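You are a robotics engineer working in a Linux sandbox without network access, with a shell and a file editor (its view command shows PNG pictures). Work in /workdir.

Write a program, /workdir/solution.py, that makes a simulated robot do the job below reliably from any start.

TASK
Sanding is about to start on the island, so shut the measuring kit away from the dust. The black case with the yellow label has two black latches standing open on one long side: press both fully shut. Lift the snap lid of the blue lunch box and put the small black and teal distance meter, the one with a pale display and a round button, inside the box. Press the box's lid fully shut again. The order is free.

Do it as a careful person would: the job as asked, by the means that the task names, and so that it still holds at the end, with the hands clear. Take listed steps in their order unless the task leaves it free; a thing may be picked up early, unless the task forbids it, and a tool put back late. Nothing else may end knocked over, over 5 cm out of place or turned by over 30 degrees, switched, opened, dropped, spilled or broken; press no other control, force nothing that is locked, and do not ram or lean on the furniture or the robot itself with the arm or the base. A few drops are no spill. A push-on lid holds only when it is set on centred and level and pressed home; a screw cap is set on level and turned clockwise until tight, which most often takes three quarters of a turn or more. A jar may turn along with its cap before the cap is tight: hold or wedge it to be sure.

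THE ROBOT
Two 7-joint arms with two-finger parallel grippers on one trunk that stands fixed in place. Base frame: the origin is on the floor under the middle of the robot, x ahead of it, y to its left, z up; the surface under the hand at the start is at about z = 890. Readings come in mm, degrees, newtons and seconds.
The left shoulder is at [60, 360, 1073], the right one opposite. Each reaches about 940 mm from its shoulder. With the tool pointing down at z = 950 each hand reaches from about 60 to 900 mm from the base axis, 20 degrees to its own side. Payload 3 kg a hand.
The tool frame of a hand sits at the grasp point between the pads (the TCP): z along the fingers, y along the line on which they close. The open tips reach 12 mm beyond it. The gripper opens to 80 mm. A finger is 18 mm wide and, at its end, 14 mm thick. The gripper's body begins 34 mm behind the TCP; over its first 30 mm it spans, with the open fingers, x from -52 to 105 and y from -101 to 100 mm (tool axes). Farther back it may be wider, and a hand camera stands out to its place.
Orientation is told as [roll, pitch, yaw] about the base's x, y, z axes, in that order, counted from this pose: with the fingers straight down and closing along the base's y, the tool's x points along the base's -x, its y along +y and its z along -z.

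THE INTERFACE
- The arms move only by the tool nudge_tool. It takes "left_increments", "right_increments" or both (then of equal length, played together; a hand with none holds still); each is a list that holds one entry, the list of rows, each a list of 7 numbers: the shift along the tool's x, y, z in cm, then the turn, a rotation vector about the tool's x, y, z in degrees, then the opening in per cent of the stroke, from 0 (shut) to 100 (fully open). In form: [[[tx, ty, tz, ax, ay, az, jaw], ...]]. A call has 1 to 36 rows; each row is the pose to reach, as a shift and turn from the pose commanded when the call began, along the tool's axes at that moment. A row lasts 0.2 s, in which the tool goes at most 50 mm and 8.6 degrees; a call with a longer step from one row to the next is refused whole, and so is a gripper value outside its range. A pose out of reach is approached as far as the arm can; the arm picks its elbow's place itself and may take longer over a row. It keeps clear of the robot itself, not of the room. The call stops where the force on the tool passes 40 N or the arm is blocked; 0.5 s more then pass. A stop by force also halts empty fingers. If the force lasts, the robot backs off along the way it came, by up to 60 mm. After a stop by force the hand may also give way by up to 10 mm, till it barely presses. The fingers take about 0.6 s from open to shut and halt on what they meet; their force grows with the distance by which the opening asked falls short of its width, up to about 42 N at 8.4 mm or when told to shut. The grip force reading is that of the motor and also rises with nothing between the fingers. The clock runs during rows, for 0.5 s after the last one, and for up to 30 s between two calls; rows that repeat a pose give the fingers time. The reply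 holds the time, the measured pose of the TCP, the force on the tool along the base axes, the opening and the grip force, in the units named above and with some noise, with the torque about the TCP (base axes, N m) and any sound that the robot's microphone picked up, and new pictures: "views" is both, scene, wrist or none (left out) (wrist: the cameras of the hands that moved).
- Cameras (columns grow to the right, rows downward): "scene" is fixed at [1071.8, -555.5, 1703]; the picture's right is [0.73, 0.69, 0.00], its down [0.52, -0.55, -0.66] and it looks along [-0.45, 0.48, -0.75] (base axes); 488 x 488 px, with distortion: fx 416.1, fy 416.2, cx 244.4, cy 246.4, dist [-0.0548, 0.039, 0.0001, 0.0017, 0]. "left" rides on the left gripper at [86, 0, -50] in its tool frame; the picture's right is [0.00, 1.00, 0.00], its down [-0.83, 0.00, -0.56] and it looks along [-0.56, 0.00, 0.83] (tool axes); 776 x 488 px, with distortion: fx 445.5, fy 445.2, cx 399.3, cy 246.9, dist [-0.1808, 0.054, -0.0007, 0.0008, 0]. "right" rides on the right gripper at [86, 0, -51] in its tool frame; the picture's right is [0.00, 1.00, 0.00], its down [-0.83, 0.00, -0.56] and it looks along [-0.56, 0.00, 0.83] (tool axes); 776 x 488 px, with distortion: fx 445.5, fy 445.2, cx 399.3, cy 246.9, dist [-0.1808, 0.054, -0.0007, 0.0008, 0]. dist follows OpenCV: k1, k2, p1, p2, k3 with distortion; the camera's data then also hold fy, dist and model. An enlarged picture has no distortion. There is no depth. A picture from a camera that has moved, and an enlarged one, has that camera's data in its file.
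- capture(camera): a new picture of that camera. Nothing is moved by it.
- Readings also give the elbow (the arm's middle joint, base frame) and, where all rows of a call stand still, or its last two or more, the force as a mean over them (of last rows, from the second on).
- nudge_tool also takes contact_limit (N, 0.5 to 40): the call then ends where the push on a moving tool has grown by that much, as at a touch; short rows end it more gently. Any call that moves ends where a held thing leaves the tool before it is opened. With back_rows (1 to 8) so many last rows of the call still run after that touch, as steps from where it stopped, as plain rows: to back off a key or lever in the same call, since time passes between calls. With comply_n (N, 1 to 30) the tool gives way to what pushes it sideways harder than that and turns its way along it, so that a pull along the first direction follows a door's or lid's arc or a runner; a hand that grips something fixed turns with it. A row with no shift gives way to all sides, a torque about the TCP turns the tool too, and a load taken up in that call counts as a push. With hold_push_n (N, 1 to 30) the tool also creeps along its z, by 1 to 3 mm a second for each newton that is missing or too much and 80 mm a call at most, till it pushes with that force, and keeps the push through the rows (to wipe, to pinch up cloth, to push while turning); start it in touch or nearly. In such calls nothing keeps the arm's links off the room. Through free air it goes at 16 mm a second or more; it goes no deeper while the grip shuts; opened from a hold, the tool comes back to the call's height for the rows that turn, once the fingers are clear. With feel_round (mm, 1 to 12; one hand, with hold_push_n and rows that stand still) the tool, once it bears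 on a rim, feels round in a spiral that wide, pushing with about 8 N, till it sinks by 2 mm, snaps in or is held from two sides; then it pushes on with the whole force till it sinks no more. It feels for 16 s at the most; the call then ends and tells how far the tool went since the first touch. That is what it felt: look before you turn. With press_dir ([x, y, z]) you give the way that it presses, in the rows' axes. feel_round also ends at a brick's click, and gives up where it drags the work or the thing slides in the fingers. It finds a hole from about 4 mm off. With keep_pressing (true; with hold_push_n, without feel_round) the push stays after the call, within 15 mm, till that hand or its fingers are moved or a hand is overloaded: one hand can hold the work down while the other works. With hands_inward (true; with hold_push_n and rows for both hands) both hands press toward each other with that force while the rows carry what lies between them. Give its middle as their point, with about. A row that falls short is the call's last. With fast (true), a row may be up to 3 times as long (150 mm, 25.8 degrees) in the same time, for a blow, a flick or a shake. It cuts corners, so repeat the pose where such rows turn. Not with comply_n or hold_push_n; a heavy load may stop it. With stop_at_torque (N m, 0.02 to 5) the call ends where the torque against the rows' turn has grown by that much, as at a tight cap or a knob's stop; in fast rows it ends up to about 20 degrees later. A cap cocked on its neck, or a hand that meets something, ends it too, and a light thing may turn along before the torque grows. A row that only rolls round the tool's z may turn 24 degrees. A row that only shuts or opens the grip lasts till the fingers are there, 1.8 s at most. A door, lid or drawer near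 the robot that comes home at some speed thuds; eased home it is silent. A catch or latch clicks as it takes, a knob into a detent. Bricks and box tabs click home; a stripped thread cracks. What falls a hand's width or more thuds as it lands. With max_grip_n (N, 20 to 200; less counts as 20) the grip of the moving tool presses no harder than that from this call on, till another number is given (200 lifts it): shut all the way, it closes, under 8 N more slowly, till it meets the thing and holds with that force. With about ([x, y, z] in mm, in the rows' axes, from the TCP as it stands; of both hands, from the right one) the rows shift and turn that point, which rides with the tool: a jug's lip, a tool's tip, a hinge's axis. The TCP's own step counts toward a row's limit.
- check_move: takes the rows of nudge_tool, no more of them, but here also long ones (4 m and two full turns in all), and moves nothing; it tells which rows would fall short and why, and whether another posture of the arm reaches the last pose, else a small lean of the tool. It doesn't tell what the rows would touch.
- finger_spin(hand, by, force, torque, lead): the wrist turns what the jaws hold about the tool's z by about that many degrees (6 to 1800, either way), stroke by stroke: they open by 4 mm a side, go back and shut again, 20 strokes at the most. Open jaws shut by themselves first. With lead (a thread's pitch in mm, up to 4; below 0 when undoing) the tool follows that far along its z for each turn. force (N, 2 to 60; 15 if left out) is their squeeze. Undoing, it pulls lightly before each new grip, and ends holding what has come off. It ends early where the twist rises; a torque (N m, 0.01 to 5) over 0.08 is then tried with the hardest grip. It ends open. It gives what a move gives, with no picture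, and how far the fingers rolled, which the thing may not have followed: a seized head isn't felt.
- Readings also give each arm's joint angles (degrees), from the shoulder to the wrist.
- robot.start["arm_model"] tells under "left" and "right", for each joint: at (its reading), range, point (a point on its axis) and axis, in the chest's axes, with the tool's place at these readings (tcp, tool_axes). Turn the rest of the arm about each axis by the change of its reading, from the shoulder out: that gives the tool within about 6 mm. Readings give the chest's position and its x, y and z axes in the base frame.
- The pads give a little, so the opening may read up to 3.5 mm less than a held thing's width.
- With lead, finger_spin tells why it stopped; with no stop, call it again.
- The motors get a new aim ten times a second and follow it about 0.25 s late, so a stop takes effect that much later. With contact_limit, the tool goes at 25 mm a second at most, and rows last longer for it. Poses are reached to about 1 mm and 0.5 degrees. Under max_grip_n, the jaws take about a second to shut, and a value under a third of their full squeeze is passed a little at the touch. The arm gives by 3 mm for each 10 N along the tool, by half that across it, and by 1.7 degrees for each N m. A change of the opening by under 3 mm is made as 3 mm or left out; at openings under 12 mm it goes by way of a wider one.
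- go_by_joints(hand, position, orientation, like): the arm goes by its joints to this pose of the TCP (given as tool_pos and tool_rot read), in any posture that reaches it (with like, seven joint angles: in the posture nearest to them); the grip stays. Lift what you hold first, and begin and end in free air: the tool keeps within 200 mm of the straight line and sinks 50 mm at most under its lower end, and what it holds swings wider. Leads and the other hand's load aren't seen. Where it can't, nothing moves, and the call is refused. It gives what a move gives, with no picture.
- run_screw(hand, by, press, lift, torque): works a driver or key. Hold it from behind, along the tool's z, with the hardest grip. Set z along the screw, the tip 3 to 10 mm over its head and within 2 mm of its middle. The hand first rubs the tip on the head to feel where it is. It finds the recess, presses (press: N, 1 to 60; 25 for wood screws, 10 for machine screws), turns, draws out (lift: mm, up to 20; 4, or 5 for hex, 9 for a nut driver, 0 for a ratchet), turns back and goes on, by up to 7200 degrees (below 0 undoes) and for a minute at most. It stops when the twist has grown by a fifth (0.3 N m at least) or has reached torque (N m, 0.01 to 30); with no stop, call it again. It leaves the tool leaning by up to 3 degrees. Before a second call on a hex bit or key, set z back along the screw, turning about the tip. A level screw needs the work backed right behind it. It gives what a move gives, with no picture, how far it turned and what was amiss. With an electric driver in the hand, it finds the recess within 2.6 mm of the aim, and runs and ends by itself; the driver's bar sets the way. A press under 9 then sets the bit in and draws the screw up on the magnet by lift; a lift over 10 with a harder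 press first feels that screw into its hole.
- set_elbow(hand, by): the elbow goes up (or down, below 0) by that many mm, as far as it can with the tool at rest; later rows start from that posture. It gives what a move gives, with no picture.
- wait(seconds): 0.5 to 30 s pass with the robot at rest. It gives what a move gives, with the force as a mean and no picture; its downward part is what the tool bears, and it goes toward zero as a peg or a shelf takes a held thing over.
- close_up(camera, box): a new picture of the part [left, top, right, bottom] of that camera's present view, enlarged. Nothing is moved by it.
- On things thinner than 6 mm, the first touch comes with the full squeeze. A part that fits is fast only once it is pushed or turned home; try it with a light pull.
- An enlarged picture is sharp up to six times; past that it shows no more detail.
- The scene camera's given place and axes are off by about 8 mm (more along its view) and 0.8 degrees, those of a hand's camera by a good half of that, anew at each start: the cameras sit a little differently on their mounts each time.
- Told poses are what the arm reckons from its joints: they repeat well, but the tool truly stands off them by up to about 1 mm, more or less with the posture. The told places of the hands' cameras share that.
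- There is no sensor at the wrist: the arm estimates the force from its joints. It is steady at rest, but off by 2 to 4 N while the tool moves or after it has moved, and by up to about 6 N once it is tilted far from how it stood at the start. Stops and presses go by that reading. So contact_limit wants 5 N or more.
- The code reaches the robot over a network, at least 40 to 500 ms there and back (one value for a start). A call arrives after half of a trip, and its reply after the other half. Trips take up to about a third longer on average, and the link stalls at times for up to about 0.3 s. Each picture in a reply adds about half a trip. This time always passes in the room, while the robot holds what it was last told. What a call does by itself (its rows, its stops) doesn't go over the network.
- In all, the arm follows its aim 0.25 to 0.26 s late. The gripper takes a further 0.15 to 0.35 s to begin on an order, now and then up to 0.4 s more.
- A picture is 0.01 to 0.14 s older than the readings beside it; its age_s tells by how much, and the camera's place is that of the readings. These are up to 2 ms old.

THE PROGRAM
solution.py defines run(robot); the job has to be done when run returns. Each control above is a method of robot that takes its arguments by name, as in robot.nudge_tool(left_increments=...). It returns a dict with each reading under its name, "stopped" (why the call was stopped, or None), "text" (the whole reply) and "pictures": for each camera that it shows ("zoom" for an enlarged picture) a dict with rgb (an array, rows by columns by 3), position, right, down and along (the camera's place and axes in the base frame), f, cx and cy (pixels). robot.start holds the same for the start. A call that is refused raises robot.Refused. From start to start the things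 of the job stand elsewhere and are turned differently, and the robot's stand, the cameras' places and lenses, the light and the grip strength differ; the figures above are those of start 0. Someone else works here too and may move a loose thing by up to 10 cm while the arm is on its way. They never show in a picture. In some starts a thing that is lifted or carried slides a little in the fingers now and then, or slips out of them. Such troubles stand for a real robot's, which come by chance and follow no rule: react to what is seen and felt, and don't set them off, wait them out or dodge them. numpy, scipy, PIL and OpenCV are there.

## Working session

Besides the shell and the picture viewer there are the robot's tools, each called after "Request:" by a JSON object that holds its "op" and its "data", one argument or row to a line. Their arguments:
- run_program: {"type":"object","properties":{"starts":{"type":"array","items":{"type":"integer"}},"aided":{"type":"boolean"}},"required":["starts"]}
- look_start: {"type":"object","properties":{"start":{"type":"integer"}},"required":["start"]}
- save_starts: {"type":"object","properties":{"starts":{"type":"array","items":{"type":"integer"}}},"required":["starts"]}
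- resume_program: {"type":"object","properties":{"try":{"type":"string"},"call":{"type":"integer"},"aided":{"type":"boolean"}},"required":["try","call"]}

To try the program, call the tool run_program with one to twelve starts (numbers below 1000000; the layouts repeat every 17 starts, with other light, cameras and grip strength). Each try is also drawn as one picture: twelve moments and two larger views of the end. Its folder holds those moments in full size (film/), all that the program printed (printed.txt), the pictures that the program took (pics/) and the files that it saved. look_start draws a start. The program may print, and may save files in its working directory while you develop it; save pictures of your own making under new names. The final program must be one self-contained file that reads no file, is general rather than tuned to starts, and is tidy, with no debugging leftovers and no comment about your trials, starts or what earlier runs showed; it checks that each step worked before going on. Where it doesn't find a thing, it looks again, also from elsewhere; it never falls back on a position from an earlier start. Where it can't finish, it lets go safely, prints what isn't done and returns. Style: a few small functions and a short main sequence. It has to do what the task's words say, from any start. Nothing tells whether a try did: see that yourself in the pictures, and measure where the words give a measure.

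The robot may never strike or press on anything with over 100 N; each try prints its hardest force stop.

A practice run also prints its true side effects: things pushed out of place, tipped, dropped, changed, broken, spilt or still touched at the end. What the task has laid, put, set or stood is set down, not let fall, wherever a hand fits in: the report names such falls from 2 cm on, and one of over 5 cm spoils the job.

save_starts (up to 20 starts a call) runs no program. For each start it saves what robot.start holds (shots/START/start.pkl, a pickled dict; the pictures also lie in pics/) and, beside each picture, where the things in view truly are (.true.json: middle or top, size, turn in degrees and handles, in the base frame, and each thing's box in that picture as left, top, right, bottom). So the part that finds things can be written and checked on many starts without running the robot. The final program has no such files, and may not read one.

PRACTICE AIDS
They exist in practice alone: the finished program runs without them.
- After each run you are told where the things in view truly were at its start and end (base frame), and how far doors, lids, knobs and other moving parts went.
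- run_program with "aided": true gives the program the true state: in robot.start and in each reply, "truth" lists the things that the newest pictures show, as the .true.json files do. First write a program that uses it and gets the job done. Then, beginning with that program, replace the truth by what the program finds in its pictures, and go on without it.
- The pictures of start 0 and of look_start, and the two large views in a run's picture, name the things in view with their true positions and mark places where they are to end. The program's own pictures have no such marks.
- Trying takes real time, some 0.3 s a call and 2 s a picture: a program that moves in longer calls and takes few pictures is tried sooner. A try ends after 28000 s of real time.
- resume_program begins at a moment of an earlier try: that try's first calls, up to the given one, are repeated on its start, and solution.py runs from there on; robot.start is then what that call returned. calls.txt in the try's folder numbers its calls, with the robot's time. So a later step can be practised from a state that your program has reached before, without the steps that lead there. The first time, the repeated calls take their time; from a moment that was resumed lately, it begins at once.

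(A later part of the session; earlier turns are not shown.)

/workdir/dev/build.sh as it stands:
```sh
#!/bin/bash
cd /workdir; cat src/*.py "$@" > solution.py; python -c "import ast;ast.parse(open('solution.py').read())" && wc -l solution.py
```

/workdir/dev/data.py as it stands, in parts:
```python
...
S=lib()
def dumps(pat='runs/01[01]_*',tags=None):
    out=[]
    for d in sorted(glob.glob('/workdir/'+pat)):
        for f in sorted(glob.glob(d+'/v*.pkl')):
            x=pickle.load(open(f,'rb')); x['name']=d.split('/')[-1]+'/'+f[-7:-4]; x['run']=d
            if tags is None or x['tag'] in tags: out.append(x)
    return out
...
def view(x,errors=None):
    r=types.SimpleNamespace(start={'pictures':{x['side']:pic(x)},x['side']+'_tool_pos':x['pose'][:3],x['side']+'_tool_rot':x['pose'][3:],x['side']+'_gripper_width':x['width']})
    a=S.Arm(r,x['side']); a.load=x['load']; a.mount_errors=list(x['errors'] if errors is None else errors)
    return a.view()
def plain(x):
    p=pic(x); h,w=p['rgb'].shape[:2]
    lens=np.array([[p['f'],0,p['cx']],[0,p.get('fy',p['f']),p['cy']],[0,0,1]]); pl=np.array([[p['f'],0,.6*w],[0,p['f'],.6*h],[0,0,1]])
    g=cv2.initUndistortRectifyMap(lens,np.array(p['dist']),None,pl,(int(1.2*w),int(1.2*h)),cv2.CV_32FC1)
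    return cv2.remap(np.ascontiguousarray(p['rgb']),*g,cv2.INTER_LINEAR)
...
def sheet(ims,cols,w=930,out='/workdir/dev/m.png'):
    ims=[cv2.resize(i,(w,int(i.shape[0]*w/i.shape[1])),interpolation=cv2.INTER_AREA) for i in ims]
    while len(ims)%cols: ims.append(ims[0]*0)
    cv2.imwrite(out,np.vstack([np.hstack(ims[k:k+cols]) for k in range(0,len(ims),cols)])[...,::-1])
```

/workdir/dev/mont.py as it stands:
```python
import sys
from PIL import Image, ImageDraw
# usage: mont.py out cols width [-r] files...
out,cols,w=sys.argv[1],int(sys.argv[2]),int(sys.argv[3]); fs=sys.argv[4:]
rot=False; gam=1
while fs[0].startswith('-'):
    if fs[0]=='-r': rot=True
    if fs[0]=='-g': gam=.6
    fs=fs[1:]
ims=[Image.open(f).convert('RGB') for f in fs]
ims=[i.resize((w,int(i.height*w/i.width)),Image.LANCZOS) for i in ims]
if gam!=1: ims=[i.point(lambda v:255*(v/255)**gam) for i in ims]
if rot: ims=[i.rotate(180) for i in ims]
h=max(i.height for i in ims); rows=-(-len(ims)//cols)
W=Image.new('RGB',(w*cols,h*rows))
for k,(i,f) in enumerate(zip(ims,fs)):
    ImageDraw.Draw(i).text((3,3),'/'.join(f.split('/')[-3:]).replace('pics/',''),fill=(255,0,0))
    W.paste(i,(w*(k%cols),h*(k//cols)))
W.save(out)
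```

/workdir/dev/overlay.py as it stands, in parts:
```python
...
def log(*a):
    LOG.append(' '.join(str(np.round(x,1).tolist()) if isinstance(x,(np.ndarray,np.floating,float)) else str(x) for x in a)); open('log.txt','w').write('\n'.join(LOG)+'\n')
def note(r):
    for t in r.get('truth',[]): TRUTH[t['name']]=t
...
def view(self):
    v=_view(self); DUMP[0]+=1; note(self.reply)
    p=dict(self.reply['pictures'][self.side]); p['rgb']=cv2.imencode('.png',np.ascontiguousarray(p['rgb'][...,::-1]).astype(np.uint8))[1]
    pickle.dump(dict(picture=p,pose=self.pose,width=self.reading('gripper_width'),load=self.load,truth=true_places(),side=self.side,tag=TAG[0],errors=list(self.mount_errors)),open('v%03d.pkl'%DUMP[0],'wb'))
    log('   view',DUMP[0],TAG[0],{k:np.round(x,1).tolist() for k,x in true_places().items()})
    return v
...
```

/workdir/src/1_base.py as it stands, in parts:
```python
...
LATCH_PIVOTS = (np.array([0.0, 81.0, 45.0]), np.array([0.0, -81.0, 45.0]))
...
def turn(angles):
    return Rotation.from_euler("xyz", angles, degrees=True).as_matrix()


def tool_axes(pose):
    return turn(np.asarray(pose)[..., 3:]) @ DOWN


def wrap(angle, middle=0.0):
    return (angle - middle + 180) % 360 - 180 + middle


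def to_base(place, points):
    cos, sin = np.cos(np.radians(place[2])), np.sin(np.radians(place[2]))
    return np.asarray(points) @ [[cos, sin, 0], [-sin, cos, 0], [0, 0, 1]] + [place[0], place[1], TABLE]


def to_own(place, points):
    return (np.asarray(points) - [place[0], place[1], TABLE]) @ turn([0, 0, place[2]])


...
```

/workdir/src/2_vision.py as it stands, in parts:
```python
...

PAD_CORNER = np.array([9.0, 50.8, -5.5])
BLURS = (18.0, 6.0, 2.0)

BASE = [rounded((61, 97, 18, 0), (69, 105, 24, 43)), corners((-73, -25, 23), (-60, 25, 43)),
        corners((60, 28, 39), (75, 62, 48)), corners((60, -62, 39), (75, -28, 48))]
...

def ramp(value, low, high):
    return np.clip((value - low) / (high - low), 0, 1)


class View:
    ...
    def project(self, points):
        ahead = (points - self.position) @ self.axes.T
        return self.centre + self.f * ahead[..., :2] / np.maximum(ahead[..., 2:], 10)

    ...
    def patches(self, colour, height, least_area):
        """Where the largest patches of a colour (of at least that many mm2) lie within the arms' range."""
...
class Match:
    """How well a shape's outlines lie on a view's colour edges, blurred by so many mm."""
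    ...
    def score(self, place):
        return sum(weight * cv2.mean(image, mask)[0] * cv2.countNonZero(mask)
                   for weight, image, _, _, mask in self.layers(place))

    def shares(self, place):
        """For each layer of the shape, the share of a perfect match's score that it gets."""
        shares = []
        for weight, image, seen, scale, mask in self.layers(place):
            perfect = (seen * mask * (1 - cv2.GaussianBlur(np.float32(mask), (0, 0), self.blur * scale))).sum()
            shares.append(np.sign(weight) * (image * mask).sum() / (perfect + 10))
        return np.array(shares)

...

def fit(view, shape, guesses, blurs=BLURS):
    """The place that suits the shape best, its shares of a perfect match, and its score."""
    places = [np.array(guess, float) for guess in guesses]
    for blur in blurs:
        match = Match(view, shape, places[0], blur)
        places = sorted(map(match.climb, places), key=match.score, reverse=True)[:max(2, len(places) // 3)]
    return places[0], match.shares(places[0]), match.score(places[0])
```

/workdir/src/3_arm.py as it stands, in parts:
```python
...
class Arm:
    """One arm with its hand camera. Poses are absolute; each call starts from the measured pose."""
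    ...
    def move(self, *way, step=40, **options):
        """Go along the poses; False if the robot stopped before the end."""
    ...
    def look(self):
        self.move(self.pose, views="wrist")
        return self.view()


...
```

View /workdir/dev/m.png

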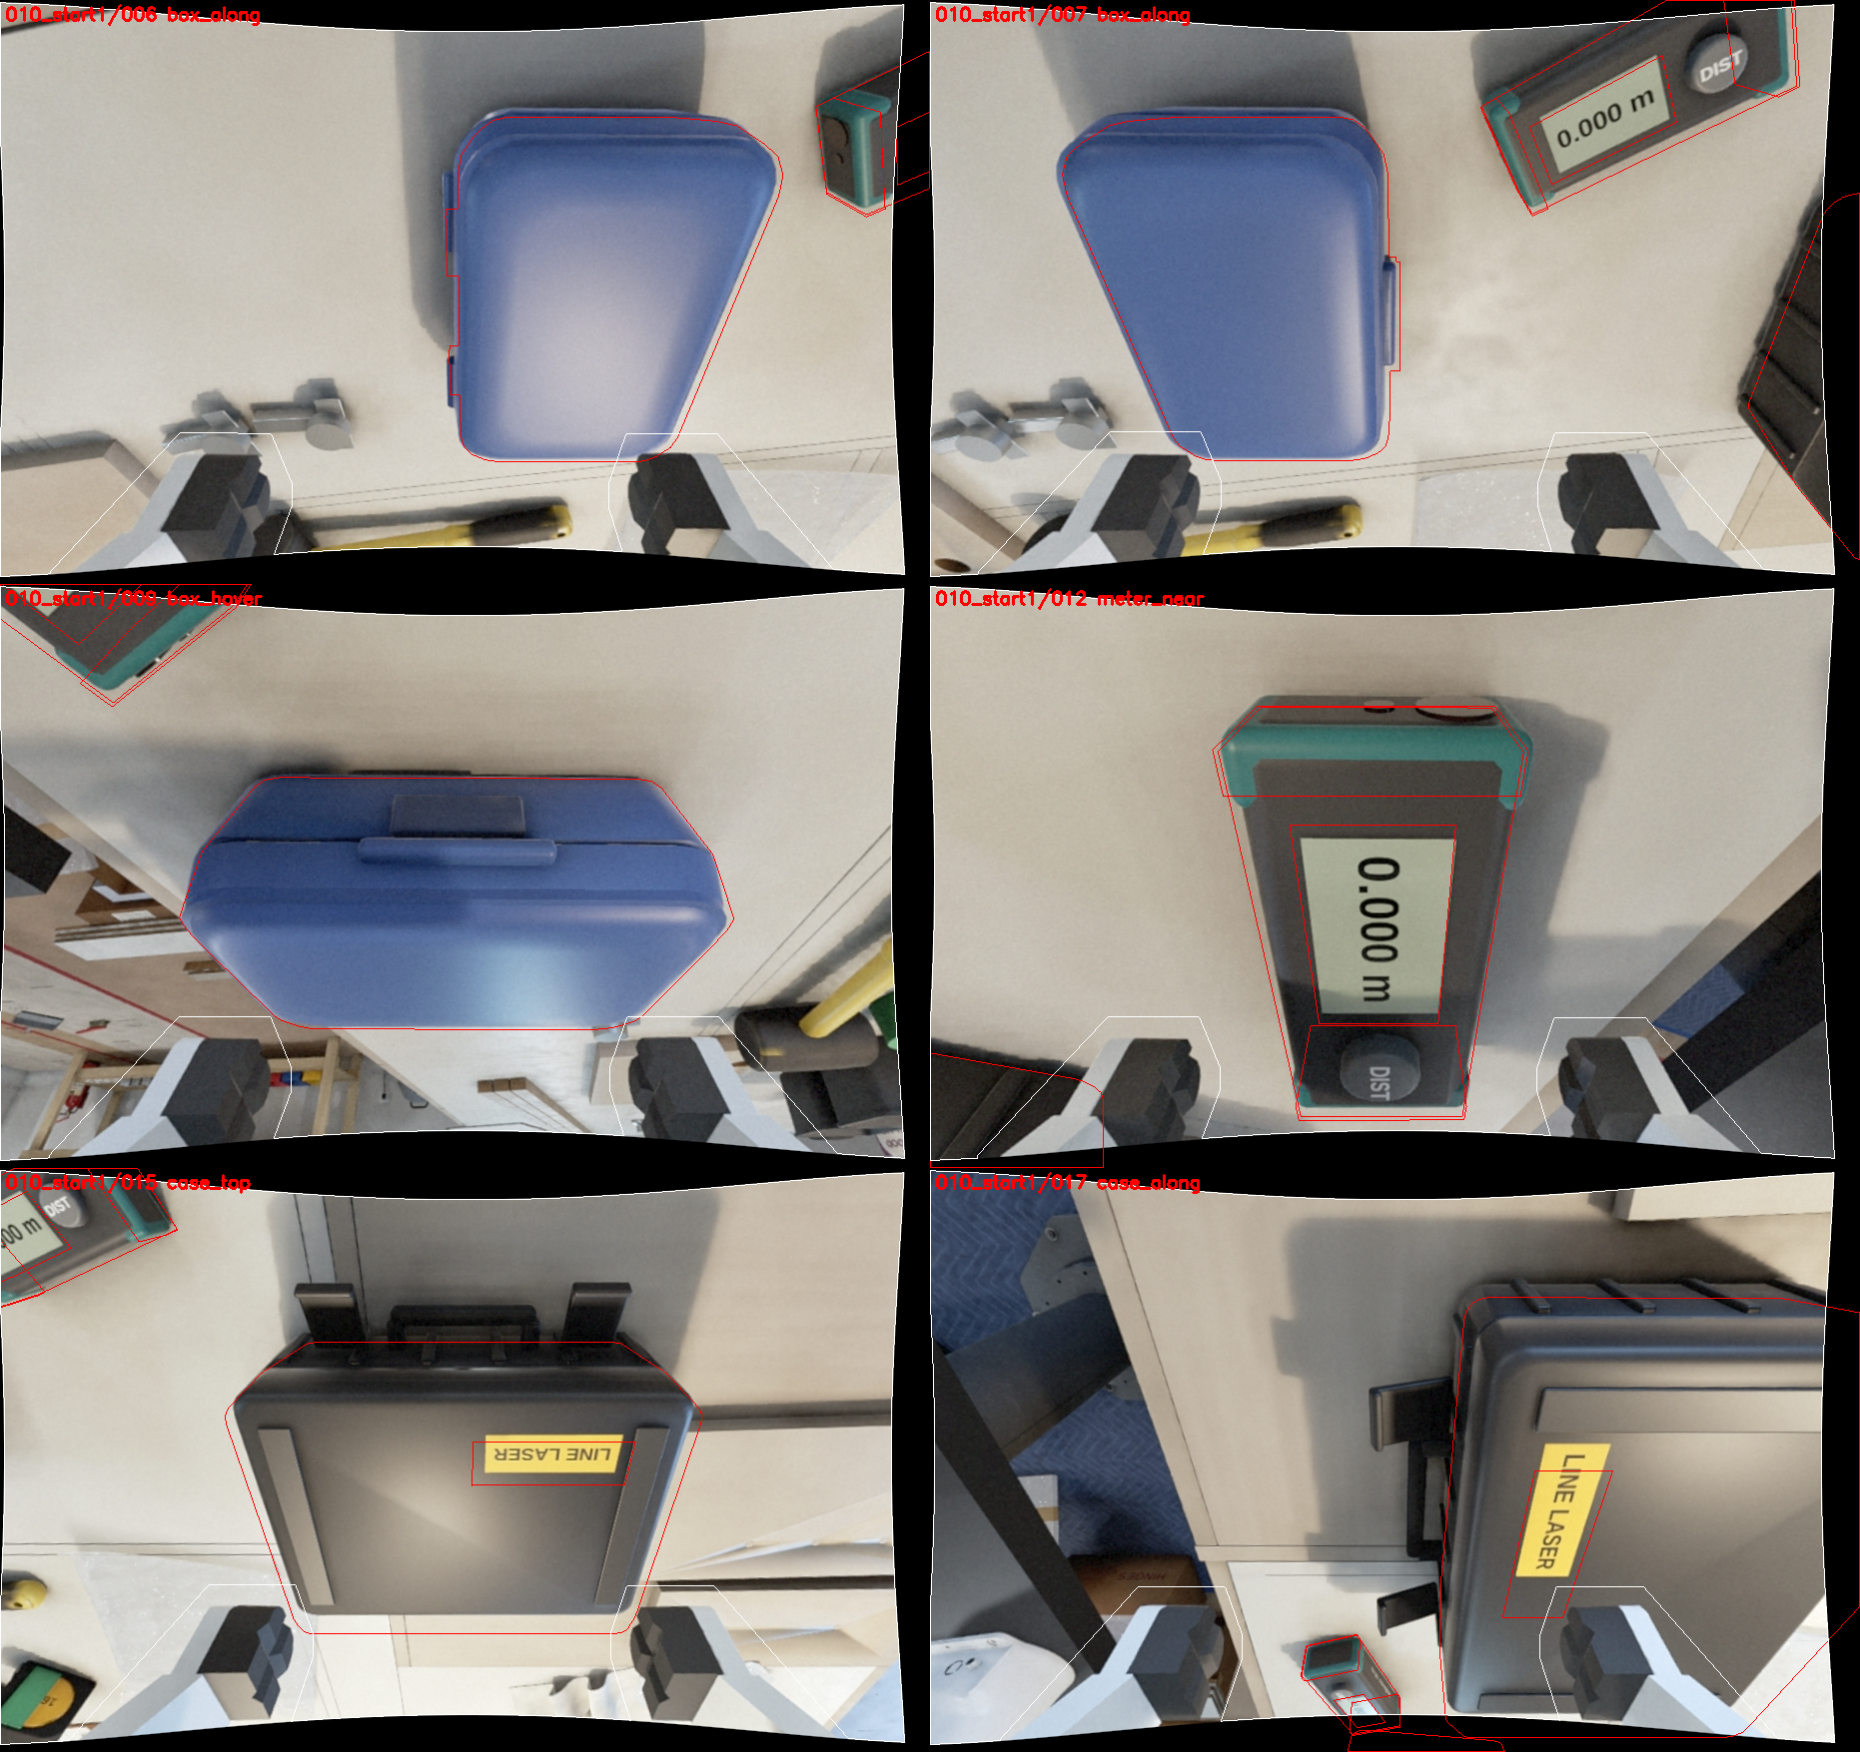

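```bash
cd /workdir/dev && cat > tune.py <<'E'
from data import *
import sys
rounded,corners,swung=S.rounded,S.corners,S.swung
def box(p):
    B=[rounded((p['bx0'],p['by0'],p['r0'],0),(p['bx1'],p['by1'],p['r1'],43)),corners((-p['px'],-25,23),(-60,25,43))]+[corners((60,s*p['k0'],p['kz0']),(p['kx'],s*p['k1'],p['kz1'])) for s in(-1,1)]
    L=[rounded((p['bx1'],p['by1'],p['r1'],0),(p['lx'],p['ly'],p['r1'],p['lz']),(p['tx'],p['ty'],p['tr'],31),middle=(-71,0)),corners((-p['lipx'],-35,p['lz0']),(-135,35,p['lz1']))]
    return [('blue',1,B+[swung(q,0) for q in L])]
def meter(p):
    return [('dark',1,[rounded((p['x']-p['b'],p['y']-p['b'],4,0),(p['x'],p['y'],4,3),(p['x'],p['y'],4,p['h']-3),(p['x']-p['b'],p['y']-p['b'],4,p['h']))]),
            ('dark',-1.5,[corners((p['d0'],-p['dy'],32),(p['d1'],p['dy'],32))])]
def case(p):
    lat=[swung(corners((-p['lt'],-p['lw'],0),(p['lt2'],p['lw'],p['ll'])),-70,pv) for pv in S.LATCH_PIVOTS]
    return [('dark',1,[rounded((p['x0'],p['y0'],12,0),(p['x1'],p['y1'],14,65),(p['x2'],p['y2'],14,p['h']-6),(p['x2']-6,p['y2']-6,10,p['h']),middle=(p['mx'],0)),*lat,corners((-p['hx'],-p['hy'],p['hz']),(-p['hx']+10,p['hy'],p['hz']+10))]),
            ('yellow',2,[corners((p['a0'],p['b0'],p['lz']),(p['a1'],p['b1'],p['lz']))])]
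P={'box':(box,dict(bx0=61,by0=97,r0=18,bx1=69,by1=105,r1=24,px=73,k0=42,k1=76,kx=75,kz0=39,kz1=48,lx=68,ly=104,lz=23,tx=58,ty=94,tr=16,lipx=146,lz0=2,lz1=11),('box_az','box_along','box_face','box_hover')),
   'meter':(meter,dict(x=62,y=27,b=2,h=32,d0=-44,d1=10,dy=16),('meter_az','meter_hover','meter_near')),
   'case':(case,dict(x0=100,y0=132,x1=102,y1=135,x2=100,y2=133,h=116,mx=108,lt=4,lt2=3,lw=20,ll=42,hx=20,hy=50,hz=22,a0=22,a1=48,b0=15,b1=92,lz=116),('case_top','case_latch','case_along','case_hover'))}
name=sys.argv[1]; make,p,tags=P[name]; p={k:float(v) for k,v in p.items()}; p.update(dx=0.,dy_=0.,dz=0.)
allD=dumps(); last={}
for x in allD: last[x['run'],x['side']]=x['errors']
D=[x for x in allD if x['tag'] in tags]
M=[]
for x in D:
    v=view(x,last[x['run'],x['side']]); m=S.Match(v,make(p),x['truth'][name],2.); v.maps=None; M.append((m,v.position.copy(),S.tool_axes(x['pose']),x['truth'][name]))
def total(p):
    sh=make(p); t=0
    for m,pos,R,tr in M:
        m.shape=sh; m.view.position=pos+R@[p['dx'],p['dy_'],p['dz']]; t+=m.score(tr)/m.blur**2
    return t/len(M)
best=total(p); print(len(M),best)
for step in(2,2,1,1,.5):
    for k in list(p)[::-1]:
        for s in(step,-step):
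            moved=False
            for _ in range(5):
                q=dict(p); q[k]+=s; t=total(q)
                if t>best*1.0005: best,p,moved=t,q,True
                else: break
            if moved: break
print(name,round(best,2),p)
E
(python tune.py box > tb.txt &  (python tune.py meter > tm.txt; python tune.py case > tc.txt); wait); cat tb.txt tm.txt tc.txt
```

```text
70 37.71381689309967
box 55.73 {'bx0': 59.5, 'by0': 99.0, 'r0': 20.0, 'bx1': 69.0, 'by1': 105.0, 'r1': 25.0, 'px': 71.0, 'k0': 40.0, 'k1': 78.0, 'kx': 74.0, 'kz0': 39.0, 'kz1': 48.0, 'lx': 67.0, 'ly': 103.5, 'lz': 25.0, 'tx': 59.0, 'ty': 96.5, 'tr': 17.0, 'lipx': 145.5, 'lz0': 6.0, 'lz1': 9.0, 'dx': -2.0, 'dy_': 0.5, 'dz': -2.0}
35 28.555713910268093
meter 35.6 {'x': 66.0, 'y': 27.0, 'b': 6.0, 'h': 31.5, 'd0': -43.0, 'd1': 10.5, 'dy': 15.5, 'dx': 0.0, 'dy_': 0.5, 'dz': -2.5}
56 32.39361318665203
case 64.96 {'x0': 103.0, 'y0': 130.0, 'x1': 102.0, 'y1': 133.0, 'x2': 102.0, 'y2': 133.5, 'h': 120.0, 'mx': 106.0, 'lt': 6.5, 'lt2': -2.0, 'lw': 16.0, 'll': 44.5, 'hx': 20.0, 'hy': 50.0, 'hz': 14.5, 'a0': 22.0, 'a1': 48.0, 'b0': 12.0, 'b1': 93.5, 'lz': 116.0, 'dx': 0.0, 'dy_': 0.0, 'dz': 4.0}
```

```bash
cd /workdir && sed -i 's/PAD_CORNER = np.array(\[9.0, 50.8, -5.5\])/PAD_CORNER = np.array([7.8, 50.8, -7.7])/' src/2_vision.py && cd dev && python - <<'E'
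import re
s=open('data.py').read()
s=s.replace("list(x['errors'] if errors is None else errors)","[e+x['fix'] for e in (x['errors'] if errors is None else errors)]").replace("x['run']=d","x['run']=d; x['fix']=S.PAD_CORNER*[1,0,1]-x.get('pad',np.array([9,0,-5.5]))*[1,0,1]")
open('data.py','w').write(s)
s=open('overlay.py').read()
s=s.replace("errors=list(self.mount_errors))","errors=list(self.mount_errors),pad=PAD_CORNER)")
open('overlay.py','w').write(s)
s=open('tune.py').read()
s=s.replace("for k in list(p)[::-1]:","for k in list(p)[-4::-1]:")
s=s.replace("h=116,mx=108,lt=4,lt2=3,lw=20,ll=42,hx=20,hy=50,hz=22,a0=22,a1=48,b0=15,b1=92,lz=116","h=116,mx=106,lt=5,lt2=2,lw=17,ll=44,hx=20,hy=50,hz=16,a0=22,a1=48,b0=12,b1=93,lz=114")
open('tune.py','w').write(s)
E
(python tune.py box > tb.txt &  (python tune.py meter > tm.txt; python tune.py case > tc.txt); wait); cat tb.txt tm.txt tc.txt
python - <<'E'
from data import *
D=dumps(); last={}
for x in D: last[x['run'],x['side']]=np.array(x['errors'])+x['fix']
for k,e in last.items(): print(k[0][-8:],k[1][0],len(e),np.median(e,0).round(1),np.abs(e-np.median(e,0)).max(0).round(1),end=' | ' if k[1]=='right' else '\n')
E
```

```text
70 48.181091577133756
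box 53.77 {'bx0': 60.0, 'by0': 99.5, 'r0': 20.0, 'bx1': 68.5, 'by1': 105.0, 'r1': 23.5, 'px': 71.0, 'k0': 40.0, 'k1': 78.0, 'kx': 73.5, 'kz0': 39.0, 'kz1': 47.0, 'lx': 67.0, 'ly': 103.5, 'lz': 25.0, 'tx': 58.5, 'ty': 96.0, 'tr': 18.0, 'lipx': 146.0, 'lz0': 4.0, 'lz1': 9.0, 'dx': 0.0, 'dy_': 0.0, 'dz': 0.0}
35 31.048802339585578
meter 34.79 {'x': 65.0, 'y': 27.0, 'b': 4.0, 'h': 32.5, 'd0': -42.5, 'd1': 11.0, 'dy': 15.5, 'dx': 0.0, 'dy_': 0.0, 'dz': 0.0}
56 36.32373964252601
case 82.72 {'x0': 100.5, 'y0': 130.0, 'x1': 101.0, 'y1': 134.0, 'x2': 99.0, 'y2': 133.0, 'h': 110.0, 'mx': 106.0, 'lt': 0.5, 'lt2': 4.0, 'lw': 16.0, 'll': 45.0, 'hx': 20.0, 'hy': 49.0, 'hz': 24.0, 'a0': 22.0, 'a1': 48.0, 'b0': 12.0, 'b1': 93.5, 'lz': 124.0, 'dx': 0.0, 'dy_': 0.0, 'dz': 0.0}
0_start0 r 10 [ 1.9  3.9 -3.8] [1.  0.2 0.8] | 0_start0 l 8 [-4.6 -1.6  2.2] [0.3 0.5 1.3]
0_start1 r 11 [0.9 3.6 1.1] [0.5 0.6 0.5] | 0_start1 l 8 [ 3.5  0.9 -4.5] [0.2 0.3 0.6]
_start11 r 11 [-2.7  1.9 -0.1] [1.2 0.5 0.7] | _start11 l 8 [ 0.7  1.4 -3.5] [0.4 0.5 0.7]
_start12 r 10 [ 1.6  3.1 -1. ] [0.5 0.7 0.5] | _start12 l 8 [-2.4 -2.4 -0.9] [0.3 0.2 0.7]
_start14 r 11 [ 3.3  0.9 -9.8] [0.4 1.2 2.2] | _start14 l 8 [ 0.3  1.4 -5.1] [0.3 0.2 1.8]
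_start15 r 10 [ 5.  -1.7 -5. ] [0.7 1.  1. ] | _start15 l 8 [2.8 0.8 3.8] [0.3 1.  0.9]
1_start2 r 10 [ 1.6 -3.6 -6.5] [0.8 0.7 0.8] | 1_start2 l 7 [2.6 4.  1.3] [0.3 0.2 0.2]
1_start3 r 11 [ 6.4  1.9 -3.1] [0.5 1.  0.9] | 1_start3 l 8 [-1.7  1.1 -0.6] [0.1 0.5 1.3]
1_start4 r 11 [ 0.   3.8 -5.9] [0.4 1.1 0.8] | 1_start4 l 8 [ 7.6  1.5 -7.6] [0.3 0.3 1.7]
1_start5 r 11 [  0.3   2.1 -13.4] [0.4 0.5 2.7] | 1_start5 l 8 [ 3.6 -1.5 -3.1] [0.3 0.4 3.2]
1_start6 r 10 [ 3.1 -5.2  3.2] [0.3 0.7 0.6] | 1_start6 l 8 [-0.2  3.7 -6.7] [0.3 0.2 1.8]
1_start7 r 11 [ 6.1 -2.9 -8.9] [0.6 0.9 0.9] | 1_start7 l 8 [ 4.1  0.5 -6.5] [0.4 0.1 3.3]
1_start8 r 10 [  2.2   4.  -11.2] [0.6 0.5 0.6] | 1_start8 l 8 [-0.1 -0.6 -1.7] [0.2 0.3 1.7]
1_start9 r 10 [-2.2 -4.3 -3.7] [0.7 0.6 0.8] | 1_start9 l 8 [ 2.1  0.3 -4. ] [0.2 0.4 0.6]
```

```bash
cd /workdir/dev && cat > t2.py <<'E'
from data import *
from scipy.optimize import least_squares
D=dumps(tags=('case_top','case_latch','case_along','survey','park'))
obs=[]
for x in D:
    if x['side']!='left': continue
    v=view(x); c=x['truth']['case']
    m=np.uint8(v.maps['yellow']*v.seen>.5); e=v.project(S.to_base(c,[35,52,120]))
    cs=[k for k in cv2.findContours(m,cv2.RETR_EXTERNAL,cv2.CHAIN_APPROX_NONE)[0] if cv2.contourArea(k)>500 and np.linalg.norm(k[:,0].mean(0)-e)<50]
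    if len(cs)!=1: continue
    q=cv2.approxPolyDP(cv2.convexHull(cs[0]),5,True)[:,0]
    if len(q)!=4: continue
    E=v.project(S.to_base(c,[[22,12,122],[22,93,122],[48,12,122],[48,93,122]]))
    v.maps=None; obs.append((v,c,np.array([q[np.linalg.norm(q-e,axis=1).argmin()] for e in E])))
def res(p): return np.concatenate([(v.project(S.to_base(c,[[p[0],p[2],p[4]],[p[0],p[3],p[4]],[p[1],p[2],p[4]],[p[1],p[3],p[4]]]))-q).ravel() for v,c,q in obs])
r=least_squares(res,[22,48,12,93,122],loss='soft_l1',f_scale=2); print(len(obs),r.x.round(1),np.std(r.fun).round(2))
E
python t2.py; python mont.py m.png 2 900 -g -r ../runs/002_start0/pics/023_zoom.png ../runs/002_start0/pics/022_left.png
```

```text
74 [ 33.8  60.8  13.2  94.5 107.4] 3.84
```

```bash
cd /workdir/dev && sed -i 's/obs.append((v,c,/v.name=x["name"]; obs.append((v,c,/' t2.py && cat >> t2.py <<'E'
allobs=obs
for run in sorted({o[0].name[:-4] for o in allobs}):
    obs=[o for o in allobs if o[0].name[:-4]==run]
    r=least_squares(res,[22,48,12,93,122],loss='soft_l1',f_scale=2); print(run,len(obs),r.x.round(1),np.std(r.fun).round(2))
E
python t2.py
```

```text
74 [ 33.8  60.8  13.2  94.5 107.4] 3.84
010_start0 4 [ 34.3  60.9  14.4  95.4 109.1] 8.76
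010_start1 6 [ 33.5  60.1  13.6  94.3 107.8] 1.58
011_start11 4 [ 33.2  59.7  14.2  94.2 104.9] 1.35
011_start12 5 [ 34.9  62.3  15.5  97.1 106.4] 2.48
011_start14 5 [ 32.1  58.1  13.5  94.  110. ] 2.09
011_start15 6 [ 32.8  59.9  12.1  93.4 111.8] 1.64
011_start2 6 [ 33.8  61.   13.8  94.9 107.4] 1.52
011_start3 5 [ 33.3  60.7  12.5  93.7 108. ] 2.51
011_start4 6 [ 33.1  60.6  13.   94.  106.4] 1.92
011_start5 6 [ 33.7  61.3  13.4  94.8 107.5] 1.71
011_start6 4 [ 34.8  61.6  13.2  95.4 108.6] 8.69
011_start7 6 [ 33.5  60.7  13.1  94.4 105. ] 2.26
011_start8 6 [ 33.6  60.8  12.4  94.1 105.7] 1.92
011_start9 5 [ 32.3  58.8  12.7  92.9 109.9] 1.46
```

```bash
cd /workdir/dev && sed -i "s/h=116,mx=106,lt=5,lt2=2,lw=17,ll=44,hx=20,hy=50,hz=16,a0=22,a1=48,b0=12,b1=93,lz=114/h=107,mx=107,lt=4,lt2=3,lw=17,ll=44,hx=20,hy=50,hz=22,a0=33.5,a1=60.5,b0=13.3,b1=94.3,lz=107.5/" tune.py && python tune.py case
```

```text
56 90.67517141423471
case 103.21 {'x0': 101.5, 'y0': 130.0, 'x1': 102.0, 'y1': 134.0, 'x2': 99.0, 'y2': 134.5, 'h': 108.5, 'mx': 107.0, 'lt': -1.5, 'lt2': 3.0, 'lw': 17.0, 'll': 46.5, 'hx': 20.0, 'hy': 49.0, 'hz': 24.0, 'a0': 33.5, 'a1': 62.5, 'b0': 12.3, 'b1': 95.3, 'lz': 106.5, 'dx': 0.0, 'dy_': 0.0, 'dz': 0.0}
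```

```bash
cd /workdir && python - <<'E'
s=open('src/2_vision.py').read()
a=s.index("BASE = [rounded"); b=s.index("def ramp")
s=s[:a]+'''BASE = [rounded((60, 99, 20, 0), (68.5, 105, 24, 43)), corners((-71, -25, 23), (-60, 25, 43)),
        corners((60, 40, 39), (74, 78, 47)), corners((60, -78, 39), (74, -40, 47))]
LID = [rounded((68.5, 105, 24, 0), (67, 103.5, 24, 25), (58.5, 96, 18, 31), middle=(-71, 0)),
       corners((-146, -35, 3), (-135, 35, 10))]
LATCH = corners((-2, -17, 0), (3, 17, 46))
METER_ENDS = [corners((56, -27.5, 1), (63, 27.5, 32)), corners((-63, -27.5, 1), (-56, 27.5, 32))]
METER_SHAPE = [("dark", 1, [rounded((61, 24, 4, 0), (64, 27, 4, 3), (64, 27, 4, 29), (61, 24, 4, 32))]),
               ("dark", -1.5, [corners((-42.5, -15.5, 32), (11, 15.5, 32))]), ("teal", 1, METER_ENDS)]
CASE = [rounded((101, 130, 12, 0), (102, 134, 14, 65), (99, 134, 14, 102), (93, 128, 10, 108), middle=(107, 0)),
        corners((-20, -49, 24), (-10, 49, 34))]
LABEL = corners((33.5, 13, 107), (61, 95, 107))


def box_shape(lid):
    return [("blue", 1, BASE + [swung(part, lid) for part in LID])]


def case_shape(latches):
    flaps = [swung(LATCH, -angle, pivot) for angle, pivot in zip(latches, LATCH_PIVOTS)]
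    return [("dark", 1, CASE + flaps), ("yellow", 2, [LABEL])]


'''+s[b:]
a=s.index("def fit(")
s=s[:a]+'''def fit(view, shape, places):
    """From these guesses, the place that suits the shape best and its shares of a perfect match."""
    for blur, keep in zip(BLURS, (8, 4, 2)):
        match = Match(view, shape, places[0], blur)
        places = sorted(map(match.climb, sorted(places, key=match.score)[-keep:]), key=match.score, reverse=True)
    return places[0], match.shares(places[0])


def guesses(view, colour, marks, least_area):
    """For each patch of a colour, the places that would put one of a thing's marks on it."""
    return [[np.r_[point[:2] - (turn([0, 0, yaw]) @ mark)[:2], yaw] for mark in marks for yaw in range(0, 360, 15)]
            for point in view.patches(colour, marks[0][2], least_area)]


'''
open('src/2_vision.py','w').write(s)
E
cd dev && cat > ev.py <<'E'
from data import *
import time
from multiprocessing import Pool
cv2.setNumThreads(1)
K={'box':(S.box_shape(0),'blue',[(0,0,60)],3000),'meter':(S.METER_SHAPE,'teal',[(58,0,25),(-58,0,25)],40),'case':(S.case_shape([70,70]),'yellow',[(47,54,107)],600)}
def one(a):
    x,name=a; sh,col,marks,area=K[name]; v=view(x); t0=time.time()
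    R=[S.fit(v,sh,g) for g in S.guesses(v,col,marks,area)]
    tr=x['truth'].get(name); out=[]
    for p,s in R:
        e=np.r_[S.to_own(tr,[p[0],p[1],0])[:2],S.wrap(p[2]-tr[2])] if tr is not None else np.full(3,999.)
        out.append((e,s,p))
    return x['name'],x['tag'],x['side'],out,time.time()-t0
if __name__=='__main__':
    name=sys.argv[1]; D=dumps(tags=sys.argv[2].split(','))
    if len(sys.argv)>3: D=[x for x in D if x['side'][0]==sys.argv[3]]
    R=Pool(2).map(one,[(x,name) for x in D]); pickle.dump(R,open('ev_%s.pkl'%name,'wb'))
    for tag in sys.argv[2].split(','):
        G=[];F=[];miss=[];flip=[]
        for n,t,sd,out,dt in R:
            if t!=tag: continue
            ok=[(e,s) for e,s,p in out if np.hypot(*e[:2])<15 and abs(S.wrap(2*e[2]))<16]
            F+=[(n,s.round(2).tolist()) for e,s,p in out if not(np.hypot(*e[:2])<15 and abs(S.wrap(2*e[2]))<16)]
            if not ok: miss.append(n[4:]); continue
            e,s=max(ok,key=lambda o:o[1].sum())
            if abs(e[2])>90: flip.append(n[4:]); e[2]=S.wrap(e[2]+180)
            G.append(np.r_[e,s])
        G=np.array(G); print('==',tag,len(G),'time',round(np.mean([r[4] for r in R if r[1]==tag]),1),'miss',miss,'flip',flip)
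        if len(G): print('   mean',G.mean(0).round(2),'std',G.std(0).round(2),'maxerr',np.abs(G[:,:3]).max(0).round(1),'minshare',G[:,3:].min(0).round(2))
        print('   false',len(F),sorted(F,key=lambda f:-min(f[1]))[:3])
E
python ev.py box start,survey,box_az,box_along,box_face,box_hover r
```

```text
== start 14 time 0.2 miss [] flip ['start11/001', 'start4/001', 'start5/001', 'start9/001']
   mean [-1.22 -0.93  0.11  0.48] std [3.46 2.95 0.52 0.06] maxerr [8.1 7.3 1. ] minshare [0.35]
   false 0 []
== survey 14 time 0.2 miss [] flip ['start11/004', 'start5/004']
   mean [-1.09 -0.96  0.01  0.53] std [3.07 3.04 0.55 0.07] maxerr [5.2 7.7 1.2] minshare [0.35]
   false 4 [('011_start9/004', [0.07]), ('011_start14/004', [0.06]), ('011_start15/004', [0.05])]
== box_az 14 time 0.2 miss [] flip ['start6/005', 'start9/005']
   mean [-0.47 -0.19  0.1   0.62] std [2.05 1.23 0.48 0.06] maxerr [4.2 2.6 1.1] minshare [0.5]
   false 1 [('011_start11/005', [0.02])]
== box_along 28 time 0.2 miss [] flip []
   mean [ 0.11 -0.09 -0.04  0.65] std [1.68 1.48 0.41 0.05] maxerr [3.3 3.4 1. ] minshare [0.52]
   false 9 [('011_start4/007', [0.23]), ('010_start0/006', [0.22]), ('010_start0/007', [0.19])]
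== box_face 14 time 0.2 miss [] flip ['start0/008', 'start11/008', 'start14/008', 'start15/008', 'start3/008', 'start5/008', 'start7/008', 'start9/008']
   mean [-0.02 -0.74  0.01  0.61] std [1.54 1.34 0.37 0.07] maxerr [3.2 3.3 0.7] minshare [0.46]
   false 2 [('011_start15/008', [0.38]), ('011_start2/008', [0.1])]
== box_hover 14 time 0.2 miss [] flip ['start0/009', 'start11/009', 'start12/009', 'start15/009', 'start2/009', 'start3/009', 'start4/009', 'start6/009', 'start7/009', 'start8/009']
   mean [-0.61 -0.43 -0.1   0.58] std [1.41 1.32 0.51 0.06] maxerr [2.9 3.2 1. ] minshare [0.48]
   false 0 []
```

```bash
cd /workdir/dev && python ev.py meter start,survey,meter_az,meter_hover,meter_near r;  python ev.py case start,survey,park,case_top,case_latch,case_along,case_hover l
```

```text
== start 13 time 0.5 miss ['start9/001'] flip []
   mean [-2.13  0.13 -0.11  0.23  0.33  0.15] std [3.04 2.88 0.75 0.06 0.13 0.06] maxerr [6.2 7.4 2.1] minshare [0.16 0.14 0.03]
   false 2 [('011_start9/001', [0.11, 0.07, 0.04]), ('011_start4/001', [0.03, 0.07, 0.03])]
== survey 14 time 0.4 miss [] flip []
   mean [-1.94  0.24 -0.27  0.25  0.35  0.19] std [2.63 2.55 0.58 0.07 0.12 0.08] maxerr [6.5 6.  1.2] minshare [0.13 0.2  0.03]
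   false 0 []
== meter_az 14 time 0.3 miss [] flip []
   mean [-1.92 -0.28 -0.02  0.27  0.39  0.17] std [1.5  1.24 0.89 0.07 0.12 0.04] maxerr [5.  2.7 2.3] minshare [0.16 0.25 0.09]
   false 0 []
== meter_hover 14 time 0.3 miss [] flip []
   mean [-0.3   0.13 -0.04  0.27  0.83  0.15] std [1.72 0.63 0.38 0.12 0.32 0.07] maxerr [3.7 1.  0.6] minshare [0.15 0.31 0.07]
   false 0 []
== meter_near 7 time 0.2 miss [] flip []
   mean [ 0.31  0.1  -0.07  0.36  0.9   0.13] std [1.8  0.43 0.24 0.11 0.41 0.04] maxerr [4.  0.7 0.5] minshare [0.22 0.23 0.09]
   false 1 [('010_start1/012', [0.33, 0.39, 0.05])]
== start 14 time 0.6 miss [] flip []
   mean [ 0.71 -0.99  0.33  0.41  0.57] std [2.28 2.12 0.38 0.06 0.07] maxerr [5.3 4.6 0.9] minshare [0.31 0.42]
   false 24 [('010_start1/002', [0.06, 0.09]), ('011_start9/002', [0.06, 0.16]), ('011_start14/002', [0.05, 0.07])]
== survey 14 time 0.6 miss [] flip []
   mean [ 0.51 -0.61  0.31  0.44  0.57] std [2.15 1.86 0.28 0.05 0.06] maxerr [4.2 4.2 1.1] minshare [0.36 0.46]
   false 24 [('011_start9/013', [0.08, 0.18]), ('011_start14/014', [0.07, 0.09]), ('011_start4/014', [0.07, 0.09])]
== park 24 time 0.3 miss ['start0/003', 'start0/018', 'start6/003', 'start6/018'] flip []
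   mean [ 0.29 -2.21  0.78  0.34  0.48] std [3.   2.97 0.46 0.07 0.06] maxerr [6.6 7.4 2. ] minshare [0.25 0.34]
   false 9 [('011_start12/003', [0.03, 0.06]), ('010_start1/003', [0.02, 0.1]), ('011_start11/003', [0.02, 0.08])]
== case_top 14 time 0.6 miss [] flip []
   mean [ 0.17 -0.21  0.05  0.43  0.66] std [1.3  1.22 0.27 0.06 0.06] maxerr [2.2 2.8 0.6] minshare [0.24 0.56]
   false 26 [('011_start3/015', [0.12, 0.13]), ('011_start9/014', [0.13, 0.12]), ('010_start1/015', [0.1, 0.09])]
== case_latch 14 time 0.2 miss [] flip []
   mean [ 0.47 -0.87  0.19  0.39  0.72] std [1.67 0.78 0.5  0.08 0.05] maxerr [4.7 2.6 1.2] minshare [0.11 0.59]
   false 0 []
== case_along 14 time 0.2 miss [] flip []
   mean [ 1.15 -0.42  0.16  0.27  0.64] std [1.36 1.22 0.41 0.04 0.08] maxerr [3.6 3.3 0.8] minshare [0.17 0.5 ]
   false 0 []
== case_hover 0 time 0.0 miss ['start0/017', 'start1/018', 'start11/018', 'start12/017', 'start14/018', 'start15/017', 'start2/017', 'start3/018', 'start4/018', 'start5/018', 'start6/017', 'start7/018', 'start8/017', 'start9/017'] flip []
   false 0 []
```

```bash
cd /workdir && cat > dev/hand.py <<'E'
def run(robot):
    R,L=Arm(robot,'right'),Arm(robot,'left'); note(robot.start)
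    L.move(np.array([560,200,1250.,0,0,-90]),np.array([560,150,1170.,0,-56,-90]))
    for yaw in(0,90,-90):
        R.move(np.array([560,-170,1120.,0,0,yaw])); L.look(); log('R',R.pose); 
    R.move(np.array([560,-170,1150.,60,0,0])); L.look(); log('R',R.pose); 
E
dev/build.sh dev/overlay.py dev/hand.py
```

```text
395 solution.py
```

Request:
{"op": "run_program", "data": {
  "starts": [0]
}}

```text
start 0: the program ran to its end; ended at 24 s after 9 calls; force stops 0; side effects: none; picture: runs/012_start0/film.png
truly, at the start (base frame, mm): laser case left latch middle [723.0, 221.0, 942.0], turned to 70.0 degrees (shut 0.0, open 70.0); laser case right latch middle [723.0, 59.0, 942.0], turned to 70.0 degrees (shut 0.0, open 70.0); lunch box lid middle [770.0, -325.0, 957.0], turned to -0.0 degrees (shut 0.0, open 105.0); distance meter middle [685.0, -104.0, 906.0], turned 66.0 degrees; lunch box middle [773.0, -325.0, 911.0], turned -88.0 degrees; laser case lid middle [850.0, 140.0, 986.0], turned to -0.0 degrees (shut 0.0, open 105.0); laser case middle [836.0, 140.0, 922.0], turned -90.0 degrees
truly, at the end (base frame, mm): laser case left latch middle [723.0, 221.0, 942.0], turned to 70.0 degrees (shut 0.0, open 70.0); laser case right latch middle [723.0, 59.0, 942.0], turned to 70.0 degrees (shut 0.0, open 70.0); lunch box lid middle [770.0, -325.0, 957.0], turned to -0.0 degrees (shut 0.0, open 105.0); distance meter middle [685.0, -104.0, 906.0], turned 66.0 degrees; lunch box middle [773.0, -325.0, 911.0], turned -88.0 degrees; distance meter measure button middle [697.0, -77.0, 926.0], slid to -0.0 (shut 0.0, open 4.0); laser case lid middle [850.0, 140.0, 986.0], turned to -0.0 degrees (shut 0.0, open 105.0); laser case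 middle [836.0, 140.0, 922.0], turned -90.0 degrees
truly, parts that move: laser case left latch turns from 0 (shut) to 70 (open) degrees: 70 at the start, 70 to 70 on the way, 70 at the end; laser case right latch turns from 0 (shut) to 70 (open) degrees: 70 at the start, 70 to 70 on the way, 70 at the end; lunch box lid turns from 0 (shut) to 105 (open) degrees: -0 at the start, -0 to -0 on the way, -0 at the end; laser case lid turns from 0 (shut) to 105 (open) degrees: -0 at the start, -0 to -0 on the way, -0 at the end; distance meter measure button slides from 0 (shut) to 4 (open) mm: -0 at the start, -0 to -0 on the way, -0 at the end
```

```bash
cd /workdir/dev && cat > t3.py <<'E'
from data import *
import re
D=dumps('runs/012_start0'); P=[np.array(eval(l[2:])) for l in open('../runs/012_start0/log.txt') if l.startswith('R ')]
B=[((-32,-101,-100),(32,101,-34)),((-52,-25,-100),(105,25,-34)),((-45,-45,-250),(45,45,-100))]
ims=[]
for x,p in zip(D,P):
    v=view(x); img=plain(x).copy()
    for (lo,hi),col in zip(B,((255,0,0),(0,200,0),(0,0,255))):
        C=S.corners(lo,hi); q=v.project(p[:3]+C@S.tool_axes(p).T)
        for i in range(8):
            for j in range(i):
                if bin(i^j).count('1')==1: cv2.line(img,tuple(np.int32(q[i])),tuple(np.int32(q[j])),col,1)
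    ims.append(np.ascontiguousarray(img[::-1,::-1][:480,150:780]))
sheet(ims,2,800)
E
python t3.py
```

```text
(no output)
```

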